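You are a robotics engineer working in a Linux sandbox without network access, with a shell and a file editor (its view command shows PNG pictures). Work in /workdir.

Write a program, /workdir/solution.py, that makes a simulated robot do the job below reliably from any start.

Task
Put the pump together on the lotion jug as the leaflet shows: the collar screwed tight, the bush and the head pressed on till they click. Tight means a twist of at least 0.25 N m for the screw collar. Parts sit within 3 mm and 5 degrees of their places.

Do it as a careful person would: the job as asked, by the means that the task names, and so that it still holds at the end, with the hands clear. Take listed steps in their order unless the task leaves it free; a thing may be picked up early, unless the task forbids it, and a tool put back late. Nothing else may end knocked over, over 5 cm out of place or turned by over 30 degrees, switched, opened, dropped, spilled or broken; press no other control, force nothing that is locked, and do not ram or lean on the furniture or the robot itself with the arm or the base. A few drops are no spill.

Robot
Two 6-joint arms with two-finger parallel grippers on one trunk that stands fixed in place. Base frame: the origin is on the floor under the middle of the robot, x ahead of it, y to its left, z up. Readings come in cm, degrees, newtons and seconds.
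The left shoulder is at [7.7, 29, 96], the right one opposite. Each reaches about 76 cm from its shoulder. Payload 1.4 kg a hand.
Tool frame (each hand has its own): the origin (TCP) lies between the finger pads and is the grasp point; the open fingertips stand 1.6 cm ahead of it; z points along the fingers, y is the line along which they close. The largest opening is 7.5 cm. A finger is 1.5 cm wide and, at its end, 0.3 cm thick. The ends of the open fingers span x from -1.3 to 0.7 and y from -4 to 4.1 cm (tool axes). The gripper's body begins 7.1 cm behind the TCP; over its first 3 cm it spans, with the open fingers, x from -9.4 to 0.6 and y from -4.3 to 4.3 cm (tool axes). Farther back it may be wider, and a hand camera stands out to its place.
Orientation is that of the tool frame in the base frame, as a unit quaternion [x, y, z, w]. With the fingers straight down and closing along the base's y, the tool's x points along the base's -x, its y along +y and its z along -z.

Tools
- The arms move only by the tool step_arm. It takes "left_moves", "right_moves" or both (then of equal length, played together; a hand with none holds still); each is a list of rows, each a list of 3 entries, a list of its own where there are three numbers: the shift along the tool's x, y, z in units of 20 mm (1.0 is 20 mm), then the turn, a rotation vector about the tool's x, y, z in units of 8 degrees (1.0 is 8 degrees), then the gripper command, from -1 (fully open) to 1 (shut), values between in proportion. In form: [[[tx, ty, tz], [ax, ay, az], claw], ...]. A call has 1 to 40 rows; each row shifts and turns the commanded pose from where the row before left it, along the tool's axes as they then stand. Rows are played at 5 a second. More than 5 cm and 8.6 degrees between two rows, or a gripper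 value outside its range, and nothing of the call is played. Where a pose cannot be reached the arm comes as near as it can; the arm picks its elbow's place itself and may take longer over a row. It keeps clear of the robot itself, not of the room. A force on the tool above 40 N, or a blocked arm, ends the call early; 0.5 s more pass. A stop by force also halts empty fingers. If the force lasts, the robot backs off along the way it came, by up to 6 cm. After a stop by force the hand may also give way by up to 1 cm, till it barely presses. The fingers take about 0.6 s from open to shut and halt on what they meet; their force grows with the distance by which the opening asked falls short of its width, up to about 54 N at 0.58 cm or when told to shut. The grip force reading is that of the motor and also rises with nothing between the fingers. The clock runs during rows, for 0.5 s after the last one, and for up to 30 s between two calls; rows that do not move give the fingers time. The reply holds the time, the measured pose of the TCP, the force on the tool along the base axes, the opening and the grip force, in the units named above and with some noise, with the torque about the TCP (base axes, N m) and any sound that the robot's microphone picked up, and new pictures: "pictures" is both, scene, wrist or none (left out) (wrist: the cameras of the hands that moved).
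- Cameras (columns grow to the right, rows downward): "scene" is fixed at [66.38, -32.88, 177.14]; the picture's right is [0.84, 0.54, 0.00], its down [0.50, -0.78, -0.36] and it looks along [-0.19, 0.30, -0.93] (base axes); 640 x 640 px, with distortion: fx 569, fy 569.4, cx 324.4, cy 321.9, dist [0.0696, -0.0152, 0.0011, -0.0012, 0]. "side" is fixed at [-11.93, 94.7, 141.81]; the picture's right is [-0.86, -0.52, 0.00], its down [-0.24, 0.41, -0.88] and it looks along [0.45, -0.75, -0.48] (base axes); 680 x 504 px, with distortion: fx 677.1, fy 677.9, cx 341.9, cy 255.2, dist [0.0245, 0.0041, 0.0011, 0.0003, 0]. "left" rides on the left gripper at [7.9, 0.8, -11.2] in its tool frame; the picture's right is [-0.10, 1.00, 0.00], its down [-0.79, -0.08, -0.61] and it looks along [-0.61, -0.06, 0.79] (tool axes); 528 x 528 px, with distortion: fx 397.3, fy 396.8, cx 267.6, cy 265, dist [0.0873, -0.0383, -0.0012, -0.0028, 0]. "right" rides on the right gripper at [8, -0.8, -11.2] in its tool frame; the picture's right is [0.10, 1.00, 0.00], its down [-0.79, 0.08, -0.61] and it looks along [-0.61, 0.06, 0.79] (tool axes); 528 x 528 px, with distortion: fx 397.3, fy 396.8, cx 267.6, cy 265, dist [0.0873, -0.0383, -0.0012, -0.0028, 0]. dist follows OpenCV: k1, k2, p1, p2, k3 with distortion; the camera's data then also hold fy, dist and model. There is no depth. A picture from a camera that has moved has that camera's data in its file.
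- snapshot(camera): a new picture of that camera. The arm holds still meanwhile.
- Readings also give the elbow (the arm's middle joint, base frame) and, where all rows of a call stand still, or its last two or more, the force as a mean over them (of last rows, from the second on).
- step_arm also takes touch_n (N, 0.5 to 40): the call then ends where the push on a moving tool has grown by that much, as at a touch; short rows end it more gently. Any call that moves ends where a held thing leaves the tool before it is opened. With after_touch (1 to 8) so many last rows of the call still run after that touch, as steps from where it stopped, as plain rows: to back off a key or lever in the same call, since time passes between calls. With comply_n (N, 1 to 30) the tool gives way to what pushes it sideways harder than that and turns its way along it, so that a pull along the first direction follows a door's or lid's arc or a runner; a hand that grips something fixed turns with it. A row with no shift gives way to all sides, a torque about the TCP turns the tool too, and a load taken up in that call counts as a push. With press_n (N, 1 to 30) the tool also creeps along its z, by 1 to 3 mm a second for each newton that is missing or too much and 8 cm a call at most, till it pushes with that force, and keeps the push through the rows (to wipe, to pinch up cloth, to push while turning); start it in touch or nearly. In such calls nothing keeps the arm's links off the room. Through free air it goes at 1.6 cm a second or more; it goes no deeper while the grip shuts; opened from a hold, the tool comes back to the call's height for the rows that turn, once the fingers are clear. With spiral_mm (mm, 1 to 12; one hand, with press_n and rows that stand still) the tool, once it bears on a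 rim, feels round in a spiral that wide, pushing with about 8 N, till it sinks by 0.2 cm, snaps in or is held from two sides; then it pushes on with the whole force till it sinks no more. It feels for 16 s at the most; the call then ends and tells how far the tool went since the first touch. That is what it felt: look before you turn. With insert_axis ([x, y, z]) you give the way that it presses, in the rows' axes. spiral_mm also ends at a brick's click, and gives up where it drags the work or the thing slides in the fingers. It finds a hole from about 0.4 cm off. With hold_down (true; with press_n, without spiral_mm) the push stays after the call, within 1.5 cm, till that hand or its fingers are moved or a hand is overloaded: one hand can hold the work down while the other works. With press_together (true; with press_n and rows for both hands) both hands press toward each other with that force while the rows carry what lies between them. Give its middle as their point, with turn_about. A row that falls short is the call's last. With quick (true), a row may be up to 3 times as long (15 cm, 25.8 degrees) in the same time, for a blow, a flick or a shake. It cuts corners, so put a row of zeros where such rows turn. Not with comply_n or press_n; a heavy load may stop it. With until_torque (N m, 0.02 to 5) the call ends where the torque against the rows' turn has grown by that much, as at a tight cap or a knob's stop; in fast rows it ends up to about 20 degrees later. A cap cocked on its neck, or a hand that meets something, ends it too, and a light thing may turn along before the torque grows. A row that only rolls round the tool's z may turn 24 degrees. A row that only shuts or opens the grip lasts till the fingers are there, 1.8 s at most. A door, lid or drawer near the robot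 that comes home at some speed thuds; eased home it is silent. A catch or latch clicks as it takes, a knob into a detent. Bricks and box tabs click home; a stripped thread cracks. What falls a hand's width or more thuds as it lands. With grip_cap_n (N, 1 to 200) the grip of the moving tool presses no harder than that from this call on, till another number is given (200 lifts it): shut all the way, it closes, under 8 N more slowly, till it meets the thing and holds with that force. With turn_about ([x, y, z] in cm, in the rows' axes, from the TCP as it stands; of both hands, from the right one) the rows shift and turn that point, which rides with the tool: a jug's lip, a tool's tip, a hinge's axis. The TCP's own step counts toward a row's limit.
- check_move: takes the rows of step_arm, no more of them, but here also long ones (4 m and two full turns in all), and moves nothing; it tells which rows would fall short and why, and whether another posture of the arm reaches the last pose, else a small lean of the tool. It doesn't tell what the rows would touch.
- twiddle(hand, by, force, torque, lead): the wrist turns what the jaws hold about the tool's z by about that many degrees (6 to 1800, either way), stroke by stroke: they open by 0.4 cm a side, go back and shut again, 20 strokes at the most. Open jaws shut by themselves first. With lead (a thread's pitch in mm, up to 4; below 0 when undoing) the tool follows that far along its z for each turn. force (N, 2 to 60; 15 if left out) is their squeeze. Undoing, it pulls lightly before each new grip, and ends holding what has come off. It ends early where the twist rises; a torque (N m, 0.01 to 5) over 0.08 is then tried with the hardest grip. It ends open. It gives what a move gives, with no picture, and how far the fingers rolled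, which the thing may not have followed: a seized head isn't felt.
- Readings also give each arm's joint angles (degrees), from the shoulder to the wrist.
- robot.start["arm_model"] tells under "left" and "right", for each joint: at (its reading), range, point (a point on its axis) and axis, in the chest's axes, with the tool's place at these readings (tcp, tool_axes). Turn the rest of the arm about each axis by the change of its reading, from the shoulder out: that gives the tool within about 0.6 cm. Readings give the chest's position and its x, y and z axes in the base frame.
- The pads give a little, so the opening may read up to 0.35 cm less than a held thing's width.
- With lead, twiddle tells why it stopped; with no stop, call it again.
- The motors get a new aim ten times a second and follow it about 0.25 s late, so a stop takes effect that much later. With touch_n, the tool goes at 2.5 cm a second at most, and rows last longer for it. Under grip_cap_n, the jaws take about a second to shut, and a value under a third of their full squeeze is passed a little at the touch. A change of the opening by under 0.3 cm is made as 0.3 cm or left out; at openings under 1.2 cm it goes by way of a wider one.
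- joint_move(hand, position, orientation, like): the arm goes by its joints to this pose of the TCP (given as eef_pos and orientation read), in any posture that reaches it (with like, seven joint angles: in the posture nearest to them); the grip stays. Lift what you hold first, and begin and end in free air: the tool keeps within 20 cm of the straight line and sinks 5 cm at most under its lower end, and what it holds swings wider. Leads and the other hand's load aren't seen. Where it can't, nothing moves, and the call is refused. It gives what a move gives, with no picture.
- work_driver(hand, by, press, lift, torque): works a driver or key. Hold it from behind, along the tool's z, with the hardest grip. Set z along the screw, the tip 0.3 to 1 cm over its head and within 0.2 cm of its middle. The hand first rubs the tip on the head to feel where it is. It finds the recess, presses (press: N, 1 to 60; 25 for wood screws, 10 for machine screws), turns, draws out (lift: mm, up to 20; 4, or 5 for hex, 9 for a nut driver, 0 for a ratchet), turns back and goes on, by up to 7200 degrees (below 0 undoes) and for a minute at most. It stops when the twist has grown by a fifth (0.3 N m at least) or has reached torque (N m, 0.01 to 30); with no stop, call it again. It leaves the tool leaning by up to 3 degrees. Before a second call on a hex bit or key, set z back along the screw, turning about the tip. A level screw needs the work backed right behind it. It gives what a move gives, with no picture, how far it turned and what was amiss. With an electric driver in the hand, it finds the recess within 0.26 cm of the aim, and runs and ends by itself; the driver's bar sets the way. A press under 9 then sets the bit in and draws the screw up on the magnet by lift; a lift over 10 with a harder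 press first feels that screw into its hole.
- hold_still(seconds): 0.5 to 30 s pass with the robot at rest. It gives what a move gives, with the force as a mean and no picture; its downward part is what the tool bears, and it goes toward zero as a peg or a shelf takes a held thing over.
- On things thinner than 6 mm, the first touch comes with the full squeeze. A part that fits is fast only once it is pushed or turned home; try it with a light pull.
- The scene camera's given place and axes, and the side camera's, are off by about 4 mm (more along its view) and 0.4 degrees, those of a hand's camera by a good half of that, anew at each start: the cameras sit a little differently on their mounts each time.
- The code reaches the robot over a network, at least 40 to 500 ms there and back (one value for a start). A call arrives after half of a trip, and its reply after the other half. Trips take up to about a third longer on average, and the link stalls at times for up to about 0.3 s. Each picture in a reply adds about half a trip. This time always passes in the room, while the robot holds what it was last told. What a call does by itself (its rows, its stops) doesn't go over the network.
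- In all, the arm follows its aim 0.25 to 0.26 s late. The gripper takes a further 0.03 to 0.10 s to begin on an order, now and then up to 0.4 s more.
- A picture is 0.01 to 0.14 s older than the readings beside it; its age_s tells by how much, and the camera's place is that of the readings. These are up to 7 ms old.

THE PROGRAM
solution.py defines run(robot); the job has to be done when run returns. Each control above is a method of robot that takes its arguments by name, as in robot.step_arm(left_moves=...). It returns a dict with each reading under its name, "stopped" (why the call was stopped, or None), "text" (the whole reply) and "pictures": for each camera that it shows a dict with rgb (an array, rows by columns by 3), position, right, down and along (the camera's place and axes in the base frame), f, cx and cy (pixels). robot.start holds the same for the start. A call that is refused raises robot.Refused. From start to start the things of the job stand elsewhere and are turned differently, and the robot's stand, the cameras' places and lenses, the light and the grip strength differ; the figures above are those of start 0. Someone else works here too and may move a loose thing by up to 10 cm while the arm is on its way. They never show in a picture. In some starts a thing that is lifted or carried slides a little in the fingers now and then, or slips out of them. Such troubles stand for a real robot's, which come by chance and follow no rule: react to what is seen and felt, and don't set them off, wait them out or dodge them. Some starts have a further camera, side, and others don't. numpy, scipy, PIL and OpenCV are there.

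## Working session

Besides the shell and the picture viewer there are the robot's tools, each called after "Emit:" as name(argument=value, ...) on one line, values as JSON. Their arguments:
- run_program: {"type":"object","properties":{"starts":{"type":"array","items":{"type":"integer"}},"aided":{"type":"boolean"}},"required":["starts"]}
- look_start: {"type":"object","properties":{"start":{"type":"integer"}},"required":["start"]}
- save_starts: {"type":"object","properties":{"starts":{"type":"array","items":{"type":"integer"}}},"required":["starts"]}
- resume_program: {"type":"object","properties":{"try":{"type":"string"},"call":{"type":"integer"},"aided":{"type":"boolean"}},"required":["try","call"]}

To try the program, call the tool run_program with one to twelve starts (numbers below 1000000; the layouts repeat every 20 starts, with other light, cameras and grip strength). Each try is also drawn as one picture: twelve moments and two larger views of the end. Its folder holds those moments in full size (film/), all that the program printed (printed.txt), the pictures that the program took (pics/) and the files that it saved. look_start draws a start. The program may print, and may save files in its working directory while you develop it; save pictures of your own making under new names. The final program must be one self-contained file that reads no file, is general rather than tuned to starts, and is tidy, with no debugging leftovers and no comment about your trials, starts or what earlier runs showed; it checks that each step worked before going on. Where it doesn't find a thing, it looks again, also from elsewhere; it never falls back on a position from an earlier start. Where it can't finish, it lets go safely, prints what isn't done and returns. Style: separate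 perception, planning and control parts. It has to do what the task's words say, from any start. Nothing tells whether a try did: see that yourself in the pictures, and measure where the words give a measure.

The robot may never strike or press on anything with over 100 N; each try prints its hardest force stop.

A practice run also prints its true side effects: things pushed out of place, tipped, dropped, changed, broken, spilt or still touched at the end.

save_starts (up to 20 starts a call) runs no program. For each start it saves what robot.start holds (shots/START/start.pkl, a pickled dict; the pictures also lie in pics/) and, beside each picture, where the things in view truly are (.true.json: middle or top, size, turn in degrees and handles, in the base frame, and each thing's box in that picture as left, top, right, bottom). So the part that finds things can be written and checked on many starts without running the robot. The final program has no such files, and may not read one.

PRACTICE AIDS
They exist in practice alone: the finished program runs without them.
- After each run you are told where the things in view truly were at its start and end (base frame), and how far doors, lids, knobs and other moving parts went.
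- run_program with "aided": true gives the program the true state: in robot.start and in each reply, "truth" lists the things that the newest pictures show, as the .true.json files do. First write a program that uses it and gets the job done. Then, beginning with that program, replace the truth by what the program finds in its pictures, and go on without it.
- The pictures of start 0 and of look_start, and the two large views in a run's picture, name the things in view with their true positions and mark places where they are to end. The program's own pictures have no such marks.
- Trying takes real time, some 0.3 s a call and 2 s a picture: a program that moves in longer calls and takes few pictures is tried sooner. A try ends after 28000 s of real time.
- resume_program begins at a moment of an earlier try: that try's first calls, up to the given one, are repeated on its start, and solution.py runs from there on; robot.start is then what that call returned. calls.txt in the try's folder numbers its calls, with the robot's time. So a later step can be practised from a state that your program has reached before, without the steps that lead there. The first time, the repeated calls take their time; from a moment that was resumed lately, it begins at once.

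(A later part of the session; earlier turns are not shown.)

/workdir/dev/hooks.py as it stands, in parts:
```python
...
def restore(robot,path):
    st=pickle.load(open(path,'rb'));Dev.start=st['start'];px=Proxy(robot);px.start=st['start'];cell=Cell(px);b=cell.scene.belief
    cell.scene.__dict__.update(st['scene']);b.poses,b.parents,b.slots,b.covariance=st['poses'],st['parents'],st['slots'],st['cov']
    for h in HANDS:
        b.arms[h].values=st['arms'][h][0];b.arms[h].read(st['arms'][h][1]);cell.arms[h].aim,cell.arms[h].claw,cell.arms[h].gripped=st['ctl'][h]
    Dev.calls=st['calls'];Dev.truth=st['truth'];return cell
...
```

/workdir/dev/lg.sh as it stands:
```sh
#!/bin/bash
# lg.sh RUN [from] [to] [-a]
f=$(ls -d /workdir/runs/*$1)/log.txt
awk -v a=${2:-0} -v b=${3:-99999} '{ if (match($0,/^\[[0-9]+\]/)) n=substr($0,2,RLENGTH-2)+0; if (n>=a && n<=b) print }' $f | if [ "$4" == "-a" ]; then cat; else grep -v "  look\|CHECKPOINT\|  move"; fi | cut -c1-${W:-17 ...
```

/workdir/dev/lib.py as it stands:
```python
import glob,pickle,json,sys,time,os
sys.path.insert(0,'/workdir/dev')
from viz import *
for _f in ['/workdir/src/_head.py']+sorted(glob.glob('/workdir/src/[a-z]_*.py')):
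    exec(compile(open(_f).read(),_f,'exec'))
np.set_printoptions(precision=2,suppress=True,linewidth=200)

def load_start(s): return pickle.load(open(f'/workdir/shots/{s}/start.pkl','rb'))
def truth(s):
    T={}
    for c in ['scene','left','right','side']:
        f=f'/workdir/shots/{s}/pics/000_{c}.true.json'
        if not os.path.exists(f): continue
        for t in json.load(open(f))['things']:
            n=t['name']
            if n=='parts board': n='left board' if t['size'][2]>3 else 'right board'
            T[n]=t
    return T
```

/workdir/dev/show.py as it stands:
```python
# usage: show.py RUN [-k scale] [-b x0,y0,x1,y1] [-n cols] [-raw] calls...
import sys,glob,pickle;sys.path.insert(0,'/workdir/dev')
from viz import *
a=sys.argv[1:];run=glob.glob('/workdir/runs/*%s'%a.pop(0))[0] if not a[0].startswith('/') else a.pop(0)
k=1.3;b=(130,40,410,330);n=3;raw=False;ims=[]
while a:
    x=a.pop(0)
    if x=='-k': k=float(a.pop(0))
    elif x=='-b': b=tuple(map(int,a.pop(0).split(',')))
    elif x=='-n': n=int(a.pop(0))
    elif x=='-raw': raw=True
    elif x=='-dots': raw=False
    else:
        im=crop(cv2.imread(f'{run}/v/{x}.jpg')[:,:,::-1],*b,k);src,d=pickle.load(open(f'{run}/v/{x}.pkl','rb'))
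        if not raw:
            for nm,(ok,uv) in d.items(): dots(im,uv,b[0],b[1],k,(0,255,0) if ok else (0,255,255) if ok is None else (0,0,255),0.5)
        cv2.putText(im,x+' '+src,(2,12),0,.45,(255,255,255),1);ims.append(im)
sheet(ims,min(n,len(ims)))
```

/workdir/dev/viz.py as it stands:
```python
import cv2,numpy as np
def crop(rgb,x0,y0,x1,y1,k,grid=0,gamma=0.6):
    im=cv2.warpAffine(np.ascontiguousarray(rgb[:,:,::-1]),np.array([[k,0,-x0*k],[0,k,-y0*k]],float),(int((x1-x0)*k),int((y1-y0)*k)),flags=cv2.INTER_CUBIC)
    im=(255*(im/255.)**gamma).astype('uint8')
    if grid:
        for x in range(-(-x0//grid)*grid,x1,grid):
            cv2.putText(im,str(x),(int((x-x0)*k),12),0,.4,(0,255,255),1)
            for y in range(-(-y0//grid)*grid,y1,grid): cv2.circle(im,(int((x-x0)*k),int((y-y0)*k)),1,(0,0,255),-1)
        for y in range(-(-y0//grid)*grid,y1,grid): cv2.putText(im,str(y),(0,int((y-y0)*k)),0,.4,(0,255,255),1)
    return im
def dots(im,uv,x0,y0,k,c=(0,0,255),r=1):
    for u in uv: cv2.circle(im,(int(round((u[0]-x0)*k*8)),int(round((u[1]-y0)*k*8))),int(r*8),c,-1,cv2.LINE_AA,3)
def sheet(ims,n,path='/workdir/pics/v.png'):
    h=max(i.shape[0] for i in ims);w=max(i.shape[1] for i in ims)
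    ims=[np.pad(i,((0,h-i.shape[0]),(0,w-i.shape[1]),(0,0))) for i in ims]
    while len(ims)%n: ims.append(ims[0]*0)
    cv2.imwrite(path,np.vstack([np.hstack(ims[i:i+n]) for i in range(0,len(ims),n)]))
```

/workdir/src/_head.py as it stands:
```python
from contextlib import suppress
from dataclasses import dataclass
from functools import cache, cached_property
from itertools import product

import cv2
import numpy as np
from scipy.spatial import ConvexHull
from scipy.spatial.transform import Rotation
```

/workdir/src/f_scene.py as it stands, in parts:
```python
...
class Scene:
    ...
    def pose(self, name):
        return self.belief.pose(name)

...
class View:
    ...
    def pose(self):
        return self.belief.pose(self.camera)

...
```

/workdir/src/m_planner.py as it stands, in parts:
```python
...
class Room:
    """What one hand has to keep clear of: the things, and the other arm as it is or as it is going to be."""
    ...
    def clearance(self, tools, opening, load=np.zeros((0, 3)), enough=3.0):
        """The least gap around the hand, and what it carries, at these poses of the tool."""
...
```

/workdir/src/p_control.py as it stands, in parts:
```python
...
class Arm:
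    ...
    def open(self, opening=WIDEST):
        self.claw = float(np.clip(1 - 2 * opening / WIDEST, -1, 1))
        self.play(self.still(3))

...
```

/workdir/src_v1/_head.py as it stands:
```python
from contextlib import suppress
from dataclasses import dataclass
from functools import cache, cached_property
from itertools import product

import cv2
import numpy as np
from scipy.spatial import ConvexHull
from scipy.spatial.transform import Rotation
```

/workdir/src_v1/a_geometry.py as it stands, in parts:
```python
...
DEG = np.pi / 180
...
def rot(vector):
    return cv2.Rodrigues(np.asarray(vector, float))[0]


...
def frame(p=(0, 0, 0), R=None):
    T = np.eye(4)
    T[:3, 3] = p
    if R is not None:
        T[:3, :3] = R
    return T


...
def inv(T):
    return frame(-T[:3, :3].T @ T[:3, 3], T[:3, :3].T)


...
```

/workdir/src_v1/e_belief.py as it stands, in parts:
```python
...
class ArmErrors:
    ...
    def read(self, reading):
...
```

Emit:
run_program(starts=[1,2,3,5,8,11,16,19], aided=true)

```text
start 1: the program ran to its end; ended at 1150 s after 563 calls; force stops 0; side effects: none; picture: runs/024_start1/film.png
truly, at the start (base frame, cm): neck gasket middle [45.5, 12.4, 75.7], turned -81.0 degrees; pump barrel middle [38.0, 27.2, 76.5], turned 72.0 degrees; steel ball middle [51.3, 31.7, 75.5], turned -58.0 degrees; pump spring middle [58.5, 29.9, 77.0], turned 47.0 degrees; pump piston middle [51.4, 8.1, 78.3], turned 15.0 degrees; blue ball middle [56.3, -46.8, 75.4], turned -99.0 degrees; lock clip middle [55.4, -37.9, 75.8], turned 166.0 degrees; guide bush middle [56.7, -30.4, 75.7], turned 63.0 degrees; screw collar middle [62.0, -24.9, 75.8], turned -103.0 degrees; pump head middle [45.5, -39.9, 76.2], turned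 84.0 degrees; parts board middle [57.1, -37.4, 75.0], turned -104.0 degrees; parts board middle [51.3, 20.4, 76.1], turned -81.0 degrees
truly, at the end (base frame, cm): pump barrel middle [52.5, -8.0, 82.1], turned 41.0 degrees; pump piston middle [52.5, -8.0, 89.1], turned 3.0 degrees; blue ball middle [52.5, -8.0, 91.8], turned -51.0 degrees; lock clip middle [55.4, -37.9, 75.8], turned 166.0 degrees; guide bush middle [52.5, -8.0, 88.3], turned 84.0 degrees; screw collar middle [52.5, -8.0, 86.3], turned 47.0 degrees; pump head middle [45.5, -39.9, 76.2], turned 84.0 degrees; parts board middle [57.1, -37.4, 75.0], turned -104.0 degrees; parts board middle [51.3, 20.4, 76.1], turned -81.0 degrees
barrel: the barrel met something on its way down

start 2: the program ran to its end; ended at 1021 s after 480 calls; force stops 0; side effects: none; picture: runs/024_start2/film.png
truly, at the start (base frame, cm): neck gasket middle [28.4, 20.1, 75.7], turned -94.0 degrees; pump barrel middle [49.9, 37.2, 76.4], turned 31.0 degrees; steel ball middle [31.1, 30.6, 75.5], turned -147.0 degrees; pump spring middle [48.3, 28.7, 77.0], turned 16.0 degrees; pump piston middle [37.7, 27.1, 78.3], turned -4.0 degrees; blue ball middle [32.8, -26.8, 75.4], turned 0.0 degrees; lock clip middle [35.5, -32.3, 75.8], turned 159.0 degrees; guide bush middle [36.9, -11.2, 75.6], turned 178.0 degrees; screw collar middle [29.3, -18.8, 75.9], turned 73.0 degrees; pump head middle [44.2, -31.2, 76.2], turned 54.0 degrees; lotion jug middle [37.5, 2.0, 80.9], turned -90.0 degrees; jug holder middle [37.5, 2.0, 75.5], turned -90.0 degrees; parts board middle [37.4, -26.0, 75.0], turned -97.0 degrees; parts board middle [35.9, 26.6, 76.1], turned -94.0 degrees
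truly, at the end (base frame, cm): neck gasket middle [37.5, 2.0, 86.7], turned -155.0 degrees; pump barrel middle [37.5, 2.0, 82.1], turned 76.0 degrees; steel ball middle [37.5, 2.0, 81.2], turned -45.0 degrees; pump spring middle [37.6, 2.0, 83.4], turned -27.0 degrees; pump piston middle [37.5, 2.0, 89.1], turned -56.0 degrees; lock clip middle [38.3, 2.0, 90.2], turned -91.0 degrees; guide bush middle [37.5, 2.0, 88.3], turned 79.0 degrees; screw collar middle [37.5, 2.0, 86.3], turned -98.0 degrees; pump head middle [35.7, 2.1, 92.6], turned -94.0 degrees; parts board middle [37.4, -26.0, 75.0], turned -97.0 degrees; parts board middle [35.9, 26.6, 76.1], turned -94.0 degrees
head: the head met something on its way down

start 3: the program ran to its end; ended at 1119 s after 501 calls; force stops 0; side effects: none; picture: runs/024_start3/film.png
truly, at the start (base frame, cm): neck gasket middle [38.2, 20.4, 75.7], turned -91.0 degrees; pump barrel middle [69.6, 33.0, 75.7], turned 173.0 degrees; steel ball middle [57.3, 38.2, 75.5], turned -23.0 degrees; pump spring middle [34.1, 31.2, 77.0], turned -97.0 degrees; pump piston middle [49.0, 37.6, 78.3], turned 34.0 degrees; blue ball middle [53.8, -35.6, 75.4], turned -73.0 degrees; lock clip middle [39.3, -39.7, 75.8], turned -52.0 degrees; guide bush middle [52.7, -18.2, 74.9], turned 100.0 degrees; screw collar middle [42.9, -26.7, 75.9], turned 25.0 degrees; pump head middle [50.1, -43.2, 76.2], turned -46.0 degrees; parts board middle [46.1, -34.3, 75.0], turned -88.0 degrees; parts board middle [45.3, 27.3, 76.1], turned -91.0 degrees
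truly, at the end (base frame, cm): neck gasket middle [47.4, -3.0, 86.7], turned -4.0 degrees; pump barrel middle [47.5, -3.0, 82.1], turned 131.0 degrees; steel ball middle [47.5, -3.0, 81.2], turned -99.0 degrees; pump spring middle [47.3, -3.0, 83.4], turned -99.0 degrees; pump piston middle [47.4, -3.0, 89.1], turned -25.0 degrees; lock clip middle [48.2, -3.0, 90.2], turned -93.0 degrees; guide bush middle [47.5, -3.0, 88.3], turned 106.0 degrees; screw collar middle [47.5, -3.0, 86.3], turned -148.0 degrees; pump head middle [45.6, -2.9, 92.6], turned -93.0 degrees; parts board middle [46.1, -34.3, 75.0], turned -88.0 degrees; parts board middle [45.3, 27.3, 76.1], turned -91.0 degrees
barrel: stopped in row 6 (left hand): the held thing left the tool; the commanded pose is now the measured one
barrel: the fingers did not shut on the barrel

start 5: the program ran to its end; ended at 778 s after 379 calls; force stops 0; side effects: none; picture: runs/024_start5/film.png
truly, at the start (base frame, cm): neck gasket middle [34.0, 29.8, 75.7], turned -96.0 degrees; pump barrel middle [57.2, 43.8, 75.8], turned 76.0 degrees; steel ball middle [37.2, 40.6, 75.5], turned 71.0 degrees; pump spring middle [50.5, 19.8, 75.2], turned 173.0 degrees; pump piston middle [39.6, 33.7, 78.3], turned -108.0 degrees; blue ball middle [37.9, -17.3, 75.4], turned -177.0 degrees; lock clip middle [45.3, -21.7, 75.8], turned 95.0 degrees; guide bush middle [28.6, -20.5, 75.5], turned 81.0 degrees; screw collar middle [55.5, -34.3, 75.7], turned 176.0 degrees; pump head middle [55.5, -22.6, 75.4], turned -87.0 degrees; parts board middle [41.7, 36.1, 76.1], turned -96.0 degrees; lotion jug middle [42.5, 7.0, 80.9], turned -90.0 degrees; jug holder middle [42.5, 7.0, 75.5], turned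 -90.0 degrees; parts board middle [43.0, -22.2, 75.0], turned -92.0 degrees
truly, at the end (base frame, cm): neck gasket middle [42.5, 7.1, 86.8], turned 150.0 degrees; pump barrel middle [42.5, 7.2, 82.2], turned -68.0 degrees; steel ball middle [42.5, 7.2, 81.2], turned -135.0 degrees; pump spring middle [42.4, 7.3, 83.4], turned -26.0 degrees; pump piston middle [42.5, 7.2, 89.2], turned -149.0 degrees; blue ball middle [37.9, -17.3, 75.4], turned -177.0 degrees; lock clip middle [45.3, -21.7, 75.8], turned 95.0 degrees; guide bush middle [28.6, -20.5, 75.5], turned 81.0 degrees; screw collar middle [55.5, -34.3, 75.7], turned 176.0 degrees; pump head middle [55.5, -22.6, 75.4], turned -87.0 degrees; parts board middle [41.7, 36.1, 76.1], turned -96.0 degrees; parts board middle [43.0, -22.2, 75.0], turned -92.0 degrees
steel ball: the steel ball is not where it was
spring: the spring met something on its way down
spring: the spring met something on its way down
spring: the spring met something on its way down
bush: the arm has fallen short of a pose
bush: the arm has fallen short of a pose
bush: the arm has fallen short of a pose
bush: the arm has fallen short of a pose
bush: the arm has fallen short of a pose
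bush: the arm has fallen short of a pose
bush: the arm has fallen short of a pose
bush: the arm has fallen short of a pose
bush: the arm has fallen short of a pose
bush: the arm has fallen short of a pose
bush: the arm has fallen short of a pose
bush: the arm has fallen short of a pose
bush: the arm has fallen short of a pose
bush: the arm has fallen short of a pose
bush: the arm has fallen short of a pose
bush: the arm has fallen short of a pose
bush: the arm has fallen short of a pose
bush: the arm has fallen short of a pose
bush: the arm has fallen short of a pose
bush: the arm has fallen short of a pose

start 8: the program ran to its end; ended at 1871 s after 771 calls; force stops 0; side effects: none; picture: runs/024_start8/film.png
truly, at the start (base frame, cm): neck gasket middle [44.9, 20.8, 75.7], turned -86.0 degrees; pump barrel middle [76.9, 30.4, 75.7], turned 159.0 degrees; steel ball middle [62.5, 22.9, 75.5], turned -8.0 degrees; pump spring middle [49.6, 28.0, 77.0], turned -166.0 degrees; pump piston middle [40.5, 35.2, 78.3], turned 40.0 degrees; blue ball middle [41.4, -39.3, 75.4], turned -84.0 degrees; lock clip middle [50.3, -30.3, 75.8], turned -150.0 degrees; guide bush middle [40.0, -34.5, 75.7], turned -76.0 degrees; screw collar middle [40.6, -26.2, 75.8], turned -41.0 degrees; pump head middle [68.5, -35.4, 75.3], turned 114.0 degrees; lotion jug middle [52.5, -3.0, 80.9], turned -90.0 degrees; jug holder middle [52.5, -3.0, 75.5], turned -90.0 degrees; parts board middle [52.2, -35.6, 75.0], turned -104.0 degrees; parts board middle [51.4, 28.2, 76.1], turned -86.0 degrees
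truly, at the end (base frame, cm): neck gasket middle [52.4, -3.0, 86.7], turned -36.0 degrees; pump barrel middle [52.4, -3.0, 82.1], turned 88.0 degrees; pump piston middle [52.4, -3.0, 89.1], turned -43.0 degrees; blue ball middle [52.4, -3.0, 91.8], turned -38.0 degrees; lock clip middle [53.3, -3.0, 90.2], turned -91.0 degrees; guide bush middle [52.4, -3.0, 88.3], turned -39.0 degrees; screw collar middle [52.5, -3.0, 86.3], turned 130.0 degrees; pump head middle [51.2, -26.6, 76.2], turned 178.0 degrees; parts board middle [52.2, -35.6, 75.0], turned -104.0 degrees; parts board middle [51.4, 28.2, 76.1], turned -86.0 degrees
barrel: the barrel met something on its way down
barrel: the barrel met something on its way down
barrel: the barrel met something on its way down
spring: the spring does not sit right
spring: the spring cannot be made out
head: the head does not lie as it seemed to
head: the head does not lie as it seemed to
head: the fingers did not shut on the head
head: the head does not lie as it seemed to
head: the head does not lie as it seemed to
head: the head does not lie as it seemed to
head: the head does not lie as it seemed to

start 11: the program ran to its end; ended at 1274 s after 546 calls; force stops 0; side effects: none; picture: runs/024_start11/film.png
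truly, at the start (base frame, cm): neck gasket middle [47.3, 19.1, 75.7], turned -85.0 degrees; pump barrel middle [64.9, 14.9, 76.4], turned -143.0 degrees; steel ball middle [53.7, 12.7, 74.7], turned 162.0 degrees; pump spring middle [37.5, 32.3, 75.2], turned -74.0 degrees; pump piston middle [43.7, 32.2, 78.3], turned 109.0 degrees; blue ball middle [62.8, -39.5, 75.4], turned 171.0 degrees; lock clip middle [66.5, -34.4, 75.3], turned -7.0 degrees; guide bush middle [41.8, -17.9, 75.3], turned -86.0 degrees; screw collar middle [38.5, -39.6, 75.7], turned -4.0 degrees; pump head middle [53.1, -37.2, 76.2], turned 19.0 degrees; parts board middle [52.5, -32.0, 75.0], turned -90.0 degrees; parts board middle [53.7, 26.6, 76.1], turned -85.0 degrees
truly, at the end (base frame, cm): neck gasket middle [52.5, -3.0, 86.7], turned -48.0 degrees; pump barrel middle [52.5, -3.0, 82.1], turned 14.0 degrees; pump piston middle [52.5, -2.9, 89.1], turned 81.0 degrees; blue ball middle [52.5, -2.9, 91.8], turned -145.0 degrees; lock clip middle [66.5, -34.4, 75.3], turned -7.0 degrees; guide bush middle [52.5, -3.0, 88.3], turned -144.0 degrees; screw collar middle [52.5, -3.0, 86.3], turned 156.0 degrees; pump head middle [53.1, -37.2, 76.2], turned 19.0 degrees; parts board middle [52.5, -32.0, 75.0], turned -90.0 degrees; parts board middle [53.7, 26.6, 76.1], turned -85.0 degrees
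barrel: the barrel met something on its way down
spring: the spring met something on its way down
spring: the spring met something on its way down
spring: the spring does not sit right
spring: the spring cannot be made out

start 16: the program ran to its end; ended at 1613 s after 762 calls; force stops 0; side effects: pump jug tipped; pump outlet on the floor; picture: runs/024_start16/film.png
truly, at the start (base frame, cm): neck gasket middle [35.4, 17.3, 75.7], turned -94.0 degrees; pump barrel middle [53.9, 15.9, 76.4], turned 122.0 degrees; steel ball middle [48.4, 33.9, 75.5], turned 108.0 degrees; pump spring middle [35.8, 31.6, 77.0], turned -80.0 degrees; pump piston middle [61.4, 34.0, 75.1], turned 85.0 degrees; blue ball middle [32.4, -38.4, 75.4], turned -112.0 degrees; lock clip middle [35.9, -27.5, 75.8], turned -15.0 degrees; guide bush middle [45.2, -20.7, 75.7], turned 122.0 degrees; screw collar middle [29.4, -31.3, 75.9], turned -173.0 degrees; pump head middle [58.3, -33.7, 75.4], turned -177.0 degrees; lotion jug middle [42.5, -3.0, 80.9], turned -90.0 degrees; parts board middle [42.8, 23.8, 76.1], turned -94.0 degrees; jug holder middle [42.5, -3.0, 75.5], turned -90.0 degrees; parts board middle [42.5, -32.0, 75.0], turned -90.0 degrees
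truly, at the end (base frame, cm): pump barrel middle [43.0, -7.2, 82.1], turned 95.0 degrees; pump piston middle [43.1, -13.8, 84.3], turned 136.0 degrees; lock clip middle [35.9, -27.5, 75.8], turned -15.0 degrees; guide bush middle [43.1, -13.0, 84.1], turned 171.0 degrees; screw collar middle [43.1, -11.1, 83.5], turned -93.0 degrees; pump head middle [58.3, -33.7, 75.4], turned -177.0 degrees; parts board middle [42.5, -32.0, 75.0], turned -90.0 degrees; parts board middle [42.8, 23.8, 76.1], turned -94.0 degrees
barrel: stopped in row 24 (left hand): the held thing left the tool; the commanded pose is now the measured one

start 19: the program ran to its end; ended at 1280 s after 591 calls; force stops 1, the hardest at 41 N; side effects: pump head is still touched; picture: runs/024_start19/film.png
truly, at the start (base frame, cm): neck gasket middle [44.4, 7.6, 75.7], turned -100.0 degrees; pump barrel middle [60.7, 4.9, 76.5], turned -43.0 degrees; steel ball middle [65.7, 24.8, 74.7], turned 11.0 degrees; pump spring middle [49.4, 12.7, 77.0], turned -65.0 degrees; pump piston middle [44.3, 19.7, 78.3], turned 106.0 degrees; blue ball middle [41.7, -49.2, 75.4], turned 26.0 degrees; lock clip middle [49.3, -46.1, 75.8], turned -100.0 degrees; guide bush middle [63.5, -28.7, 75.7], turned -14.0 degrees; screw collar middle [45.7, -31.5, 75.9], turned 84.0 degrees; pump head middle [60.1, -50.7, 76.2], turned -127.0 degrees; parts board middle [51.8, -41.0, 75.0], turned -89.0 degrees
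truly, at the end (base frame, cm): neck gasket middle [52.6, -13.0, 86.7], turned 134.0 degrees; pump barrel middle [52.6, -13.0, 82.1], turned 11.0 degrees; steel ball middle [52.6, -13.0, 81.2], turned -47.0 degrees; pump spring middle [52.5, -13.1, 83.4], turned -93.0 degrees; pump piston middle [24.1, -43.9, 100.6], turned 76.0 degrees; blue ball middle [26.9, -44.6, 100.4], turned 68.0 degrees; lock clip middle [24.5, -44.2, 99.7], turned -104.0 degrees; guide bush middle [22.8, -43.5, 100.6], turned -141.0 degrees; screw collar middle [52.5, -13.0, 86.3], turned -83.0 degrees; pump head middle [27.6, -44.4, 102.3], turned -105.0 degrees; parts board middle [51.8, -41.0, 75.0], turned -89.0 degrees
gasket: the gasket does not sit right
barrel: the barrel met something on its way down
barrel: the barrel met something on its way down
head: the head met something on its way down
head: a move was refused: row 2 steps farther than a row can; nothing moved
head: the head does not sit right
head: the head met something on its way down
head: the arm has fallen short of a pose
```

```bash
cd /workdir; for r in 024_start1 024_start11; do echo == $r; tail -n 22 runs/$r/log.txt | grep -v "  look" | cut -c1-200; done; echo == 16; W=170 dev/lg.sh 024_start16 300 | grep -v "found\|on jug" | tail -n 45
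```

```text
== 024_start1
[560] GIVE UP the blue ball is nowhere to be seen
[563] END ['blue ball', 'clip', 'head'] real 878 cpu 126 sim 1150.10
== 024_start11
[525] grasp error [-0.21  0.01  0.02 -0.05  0.39  0.09]
[526] opening 1.08 1.20
[528] blue ball OnJug r 0.4 ->30/40 h1.6 w1.2
[528] CHECKPOINT before put_on blue ball 528 real 922 cpu 151
[536] miss [0.04 0.03 0.  ] turn 0.00 height -0.07
[540]   on jug blue ball False ['0.71/15', '0.92/12']
[540] CHECKPOINT before search blue ball 540 real 939 cpu 153
[543]   on jug blue ball True ['0.78/18']
[543] rests blue ball height 0.47 miss [-0.    0.15  0.  ] turn 0.00
[543]    TRUTH blue ball [52.5, -2.9, 91.8] tilt 47 yaw -145.00 @ 543 belief-true [ 0.76 -0.61  0.47]
[543] CHECKPOINT blue ball 543 real 943 cpu 154
[543] clip NONE
[543] GIVE UP there is no way to handle the clip as it lies
[546] END ['clip', 'head'] real 947 cpu 155 sim 1274.10
== 16
[319] stroke 0.67 False tilt 0.14
[327] stroke 0.58 False tilt 0.11
[334] stroke 0.51 False tilt 0.07
[342] stroke 0.42 False tilt 0.11
[350] stroke 0.33 False tilt 0.08
[358] stroke 0.23 False tilt 0.08
[366] stroke 0.15 False tilt 0.29
[374] STOPPED stopped in row 13 (right hand): the torque grew by the amount asked; the commanded pose is now the measured one
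[374] stroke 0.05 True tilt 0.18
[375] twist 0.17
[376] twist 0.27
[377] twist 0.37
[378] twist 0.46
[379] twist 0.62
[381]    TRUTH collar [42.5, -3.0, 86.3] tilt 0 yaw -94.00 @ 381 belief-true [ 0.01 -0.37  0.1 ]
[381] blue ball OnJug r 0.8 -20/0>40/20 h1.6 w1.2
[389] grasp error [ 0.12 -0.07  0.04 -0.06 -0.22 -0.  ]
[390] opening 1.07 1.20
[392] blue ball OnJug r 0.5 ->40/20 h1.7 w1.2
[402] miss [-0.04 -0.03  0.  ] turn 0.00 height -0.08
[403] SOUND thud
[419] blue ball OnJug l 1.1 10/0>-40/30 h1.4 w1.2
[427] grasp error [ 0.25  0.15  0.1   0.18 -0.32 -0.09]
[428] opening 1.07 1.20
[430] blue ball OnJug l 0.3 ->-40/30 h1.6 w1.2
[440] miss [-0.12  0.15  0.  ] turn 0.00 height -0.05
[445] miss [0.04 0.07 0.  ] turn 0.00 height -0.07
[446] SOUND thud
[462] blue ball OnJug l 1.2 -10/0>-40/30 h1.4 w1.2
[469] grasp error [-0.04 -0.03 -0.07 -0.18 -0.01  0.1 ]
[470] opening 1.07 1.20
[472] blue ball OnJug l 0.0 ->-40/30 h1.4 w1.2
[482] miss [-0.27 -0.    0.  ] turn 0.00 height 0.11
[487] miss [-0.16 -0.09  0.  ] turn 0.00 height -0.07
[491] miss [ 0.06 -0.12  0.  ] turn 0.00 height -0.06
[492] SOUND thud
[508] blue ball OnJug l 1.1 30/0>-40/30 h1.4 w1.2
[516] grasp error [ 0.07  0.04  0.16  0.17 -0.34 -0.03]
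[517] opening 1.07 1.20
[519] blue ball OnJug l 0.4 ->-40/30 h1.6 w1.2
[529] miss [-0.09  0.19  0.  ] turn 0.00 height 0.01
[534] miss [-0.01  0.01  0.  ] turn 0.00 height -0.18
[536] SOUND thud, thud
[759] GIVE UP the blue ball is nowhere to be seen
[762] END ['blue ball', 'clip', 'head'] real 1136 cpu 167 sim 1612.60
```

```bash
cd /workdir && W=200 dev/lg.sh 024_start16 379 408 -a | grep -v CHECK | cut -c1-200; grep "^\[38[0-2]\]" runs/024_start16/replies.txt | sed 's/| left_[^|]*//g; s/| chest.*//; s/| right_joint[^|]*//; s/| right_elbow[^|]*//' | cut -c1-330;  python dev/show.py 024_start16 -n 4 -k 0.7 397 402 405 
```

```text
[379] twist 0.62
[381]    TRUTH collar [42.5, -3.0, 86.3] tilt 0 yaw -94.00 @ 381 belief-true [ 0.01 -0.37  0.1 ]
[381] blue ball OnJug r 0.8 -20/0>40/20 h1.6 w1.2
[385]   look right right board 0.76/2/287, blue ball 0.87/1/48, clip 0.84/2/198
[387]   look right right board 0.71/1/247, blue ball 0.83/1/56, clip 0.83/0/102
[389]   look right right board 0.66/3/237, blue ball 0.85/1/62, clip 0.76/1/22
[389] grasp error [ 0.12 -0.07  0.04 -0.06 -0.22 -0.  ]
[390] opening 1.07 1.20
[392]   look right right board 0.72/2/262, blue ball 0.96/2/48, clip 0.84/3/143
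[392] blue ball OnJug r 0.5 ->40/20 h1.7 w1.2
[395]   look right holder 0.56/3/30, left board 0.81/14/320, leaflet 0.85/2/72, jug? 0.07/0/227, jug? 0.16/2/227, barrel? 0.00/0/48, piston? 0.03/0/149, bush! 0.02/1/291, collar! 0.06/0/320, blue ball
[396]   look left right board 0.53/1/232, right board 0.57/2/231, leaflet 0.90/10/183, jug! 0.05/0/234, jug! 0.12/5/218, barrel? 0.13/0/41, piston? 0.05/0/120, bush! 0.11/1/184, collar! 0.08/2/300
[400]   look right holder 0.66/1/39, left board 0.82/9/320, leaflet 0.97/4/65, jug? 0.09/0/235, jug? 0.19/10/244, barrel? 0.05/1/90, piston? 0.10/9/86, bush! 0.05/2/296, collar! 0.10/9/320, blue ball 
[401]   look left right board 0.53/0/231, right board 0.56/1/231, leaflet 0.90/7/177, jug! 0.04/0/236, jug! 0.11/5/232, barrel? 0.04/0/68, piston? 0.08/0/109, bush! 0.09/1/185, collar! 0.08/2/301
[402] miss [-0.04 -0.03  0.  ] turn 0.00 height -0.08
[403] SOUND thud
[405]   look left right board 0.53/0/231, right board 0.57/1/233, leaflet 0.91/7/184, jug! 0.04/0/236, jug! 0.11/5/232, barrel? 0.09/0/68, piston? 0.06/1/119, bush! 0.08/1/176, collar! 0.08/2/300
[407]   look right holder 0.54/0/33, left board 0.84/7/320, leaflet 1.00/2/64, jug? 0.15/1/239, jug? 0.18/1/238, barrel? 0.01/0/44, piston? 0.07/2/149, bush! 0.03/0/253, collar! 0.05/1/320
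[407]   on jug blue ball False ['0.00/0', '0.20/16']
[380] step_arm {'right_moves': 3, 'pictures': 'none'} time: 884.3 | right_eef_pos: [42.38, -2.73, 87.54] | right_orientation: [-0.301, 0.947, 0.055, 0.093] | right_force: [-3.1, -1.2, -1.2] | right_mean force: [-2.8, -1.61, -0.7] | right_ft_torque: [0.03, 0.0, 0.02] | right_grip_width: 7.0 | right_grasp_force: 0.1 | right joints
[381] step_arm {'right_moves': 16, 'pictures': 'none'} time: 888.2 | right_eef_pos: [41.63, -3.52, 93.4] | right_orientation: [-0.301, 0.948, 0.054, 0.094] | right_force: [3.2, 2.7, 0.1] | right_mean force: [1.21, 1.21, -1.4] | right_ft_torque: [0.0, 0.0, -0.04] | right_grip_width: 7.0 | right_grasp_force: 0.1 | right joints all
[382] step_arm {'left_moves': 21, 'pictures': 'none'} time: 895.9 | right_eef_pos: [41.65, -3.55, 93.46] | right_orientation: [-0.3, 0.947, 0.055, 0.095] | right_force: [1.7, 2.3, -0.5] | right_mean force: [2.09, 1.44, -0.31] | right_ft_torque: [0.07, 0.01, 0.03] | right_grip_width: 7.0 | right_grasp_force: 0.0 | left joints all[ WARN:0@0.011] global loadsave.cpp:275 findDecoder imread_('/workdir/runs/024_start16/v/397.jpg'): can't open/read file: check file path/integrity
Traceback (most recent call last):
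  File "/workdir/dev/show.py", line 14, in <module>
    im=crop(cv2.imread(f'{run}/v/{x}.jpg')[:,:,::-1],*b,k);src,d=pickle.load(open(f'{run}/v/{x}.pkl','rb'))
            ~~~~~~~~~~~~~~~~~~~~~~~~~~~~~~^^^^^^^^^^
TypeError: 'NoneType' object is not subscriptable
```

View /workdir/runs/024_start16/film.png

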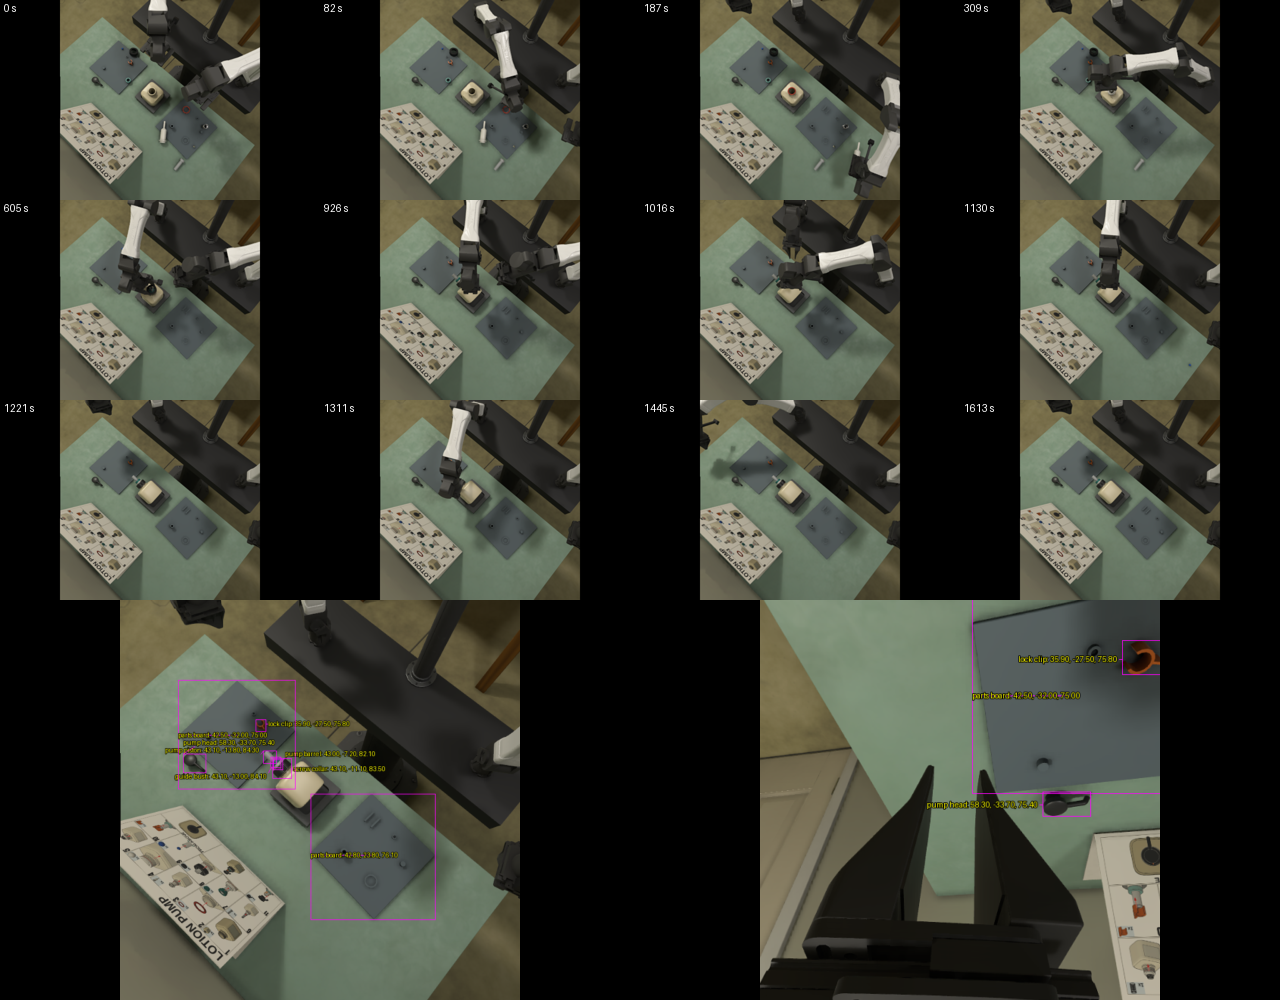

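```bash
cd /workdir && cat > dev/ckl.py <<'EOF'
exec(open('/workdir/dev/lib.py').read());exec(open('/workdir/dev/hooks.py').read())
class Fake:
    Refused=Exception;start={}
def ckpt(run,call):
    os.makedirs('/tmp/w',exist_ok=True);os.chdir('/tmp/w');return restore(Fake(),f'/workdir/runs/{run}/ck/{call}.pkl')
def moves(run):
    f=open(f'/workdir/runs/{run}/moves.pkl','rb');o={}
    while True:
        try: m=pickle.load(f);o[m[0]]=m
        except EOFError: return o
def picture(run,call,cell=None):
    return cv2.imread(f'/workdir/runs/{run}/v/{call}.jpg')[:,:,::-1]
EOF
cat > /tmp/t.py <<'EOF'
exec(open('/workdir/dev/ckl.py').read())
cell=ckpt('024_start16',381);sc=cell.scene;M=moves('024_start16')
for c in (382,383,384):
    if c in M: print(c,M[c][1],len(M[c][5]),M[c][2][0]/DEG,M[c][2][1]/DEG)
m=M[384];arm=sc.arms['right'];T=arm.chain.pose(m[2][2]);room=Room(sc,'right')
for k,r in enumerate(m[5][:8]):
    print(k,T[:3,3],'%.2f'%room.clearance(sc.pose('right')@inv(arm.chain.pose(m[2][0]))@T,2.7))
    T=T@frame(np.array(r[0])*2,rot(np.array(r[1])*8*DEG))
EOF
python /tmp/t.py; grep "hand out of reach" runs/024_start5/replies.txt runs/024_start19/replies.txt| grep -o "^[^ ]*\|right_joint angles[^|]*\|right_eef_pos[^|]*\|(row[^)]*)" | tr '\n' ' ' | sed 's/runs/\nruns/g' | sed -n '2,4p;$p' | cut -c1-300; W=150 dev/lg.sh 024_start5 250 330 | grep -v "found\|on jug" | head -12;  echo; W=150 dev/lg.sh 024_start19 440 | grep -v "found" | tail -n 42
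```

```text
382 left 21 [ 41.8  -12.26 132.44   9.7   91.36   1.14] [-32.19  -0.77  99.46  71.86  89.89 -16.02]
384 right 18 [35.5  38.25 62.93 66.48 87.37  0.63] [-19.47  20.54 119.39  37.94  89.04   2.5 ]
0 [41.62 -3.74 93.65] -0.02
1 [42.85 -6.22 92.79] 0.74
2 [43.6  -8.82 92.02] 3.00
3 [ 44.13 -11.45  91.24] 3.00
4 [ 44.43 -14.08  90.47] 3.00
5 [ 44.51 -16.7   89.69] 3.00
6 [ 44.37 -19.28  88.92] 3.00
7 [ 44.02 -21.81  88.15] 3.00
runs/024_start5/replies.txt:[297] (row 30: the arm would meet the robot's body; short by 1.6 cm and 5.0 degrees) right_eef_pos: [28.36, -45.16, 100.29]  right_joint angles: [-34.4, -1.0, 0.0, 99.4, 70.9, 84.5, -19.4]  
runs/024_start5/replies.txt:[301] (row 1: the arm would meet the robot's body; short by 1.4 cm and 4.0 degrees) right_eef_pos: [28.37, -45.17, 100.3]  right_joint angles: [-34.4, -0.9, 0.0, 99.4, 70.9, 84.5, -19.4]  
runs/024_start5/replies.txt:[305] (row 1: the arm would meet the robot's body; short by 1.3 cm and 4.0 degrees) right_eef_pos: [28.38, -45.17, 100.31]  right_joint angles: [-34.4, -0.9, 0.0, 99.3, 70.9, 84.5, -19.4]  
runs/024_start19/replies.txt:[583] right_eef_pos: [54.13, -12.93, 94.29]  right_joint angles: [23.4, 32.7, 0.0, 136.1, -86.9, 101.6, -0.9]  (row 4: joint 4 at its end (1 is at the shoulder) 
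[254] miss [ 0.23 -0.    0.  ] turn 0.05 height -0.01
[258] miss [ 0.19 -0.06  0.  ] turn 0.32 height -0.01
[262] miss [0.01 0.07 0.  ] turn 0.19 height -0.11
[263] down False [0.02 0.02 0.  ] 0.01
[264] down at 4.75
[268] rests spring height 0.41 miss [ 0.23 -0.11  0.  ] turn 3.21
[268]    TRUTH spring [42.4, 7.3, 83.4] tilt 180 yaw -26.00 @ 268 belief-true [ 0.29 -0.25  0.4 ]
[268] piston OnJug l 0.1 10/20>-30/20 h0.2 w1.8
[277] grasp error [-0.22  0.05 -0.12 -0.22  0.23  0.07]
[278] opening 1.67 1.80
[280] piston OnJug l 0.0 ->-30/20 h0.2 w1.8
[288] miss [-0.03  0.04  0.  ] turn 0.03 height -0.07

[471]    TRUTH clip [53.1, -13.1, 90.2] tilt 0 yaw -92.00 @ 471 belief-true [-0.03 -0.2  -0.03]
[471] head OnJug r 0.5 -22/40>12/40 h0.0 w3.8
[480] grasp error [-0.15  0.16 -0.22  0.11  0.25  0.21]
[481] opening 3.65 3.76
[483] head OnJug r 0.2 ->11/40 h0.0 w3.8
[491] miss [0.1  0.08 0.  ] turn 0.64 height 0.05
[495] miss [0.01 0.02 0.  ] turn 0.22 height 0.10
[496] STOPPED stopped in row 7 (right hand): the force on the tool changed by as much as was asked; the commanded pose now lies on the row's line, as 
[496] down True [-0.25 -0.14  0.  ] 1.01
[497] down at 1.47
[497] SETBACK head the head met something on its way down
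[500] head OnJug r 0.2 ->11/40 h0.0 w3.8
[508] miss [ 0.07 -0.02  0.  ] turn 0.22 height -0.04
[509] down False [-0.24 -0.08  0.  ] 0.42
[510] down at 0.97
[512] SOUND snap, pop
[516] SETBACK head a move was refused: row 2 steps farther than a row can; nothing moved
[519] STOPPED stopped in row 4 (right hand): the force on the tool passed its limit at 41 N (the readings are from after the stop); the commanded pose
[522]   on jug head True ['0.73/240 0.74/237 0.18/181 0.27/216 0.45/255 0.20/189 0.20/174 0.75/239 0.75/238 0.20/179 0.28/211 0.52/237']
[522] rests head height 0.05 miss [ 0.08 -0.1   0.  ] turn 4.34
[522] SETBACK head the head does not sit right
[525] head OnJug r 0.3 13/34>12/30 h0.0 w3.8
[533] grasp error [-0.02  0.01 -0.04 -0.25 -0.22  0.21]
[534] opening 3.65 3.76
[536] head OnJug r 0.0 ->15/30 h0.0 w3.8
[544] miss [-0.47 -0.06  0.  ] turn 0.66 height 0.78
[548] miss [-0.64 -0.13  0.  ] turn 0.77 height 0.71
[552] miss [-0.15 -0.08  0.  ] turn 4.06 height 0.75
[556] miss [-0.21 -0.04  0.  ] turn 4.97 height 0.69
[560] miss [-0.09 -0.01  0.  ] turn 3.92 height 0.71
[561] down False [-1.   -0.36  0.  ] 1.44
[562] down False [-1.   -0.26  0.  ] 1.46
[563] down False [-0.81 -0.12  0.  ] 1.52
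[565] down at 2.23
[565] SETBACK head the head met something on its way down
[568] head OnJug r 0.5 ->13/53 h0.0 w3.8
[577] miss [0.97 0.52 0.  ] turn 19.42 height -0.14
[581] miss [ 0.68  0.14 -0.  ] turn 14.15 height 0.62
[583] SETBACK head the arm has fallen short of a pose
[586] head NONE
[586] GIVE UP there is no way to handle the head as it lies
[590] END ['head'] real 1159 cpu 137 sim 1280.30
```

```bash
cd /workdir; ls; wc -l src/*
```

```text
build.py
dev
pics
runs
shots
solution.py
src
src_v0
src_v1
start0
tab.py
     9 src/_head.py
   334 src/a_geometry.py
   145 src/b_parts.py
    89 src/c_kinematics.py
   255 src/d_view.py
   166 src/e_belief.py
   283 src/f_scene.py
   159 src/g_finder.py
   427 src/m_planner.py
   172 src/p_control.py
   137 src/s_looking.py
   337 src/t_task.py
  2513 total
```

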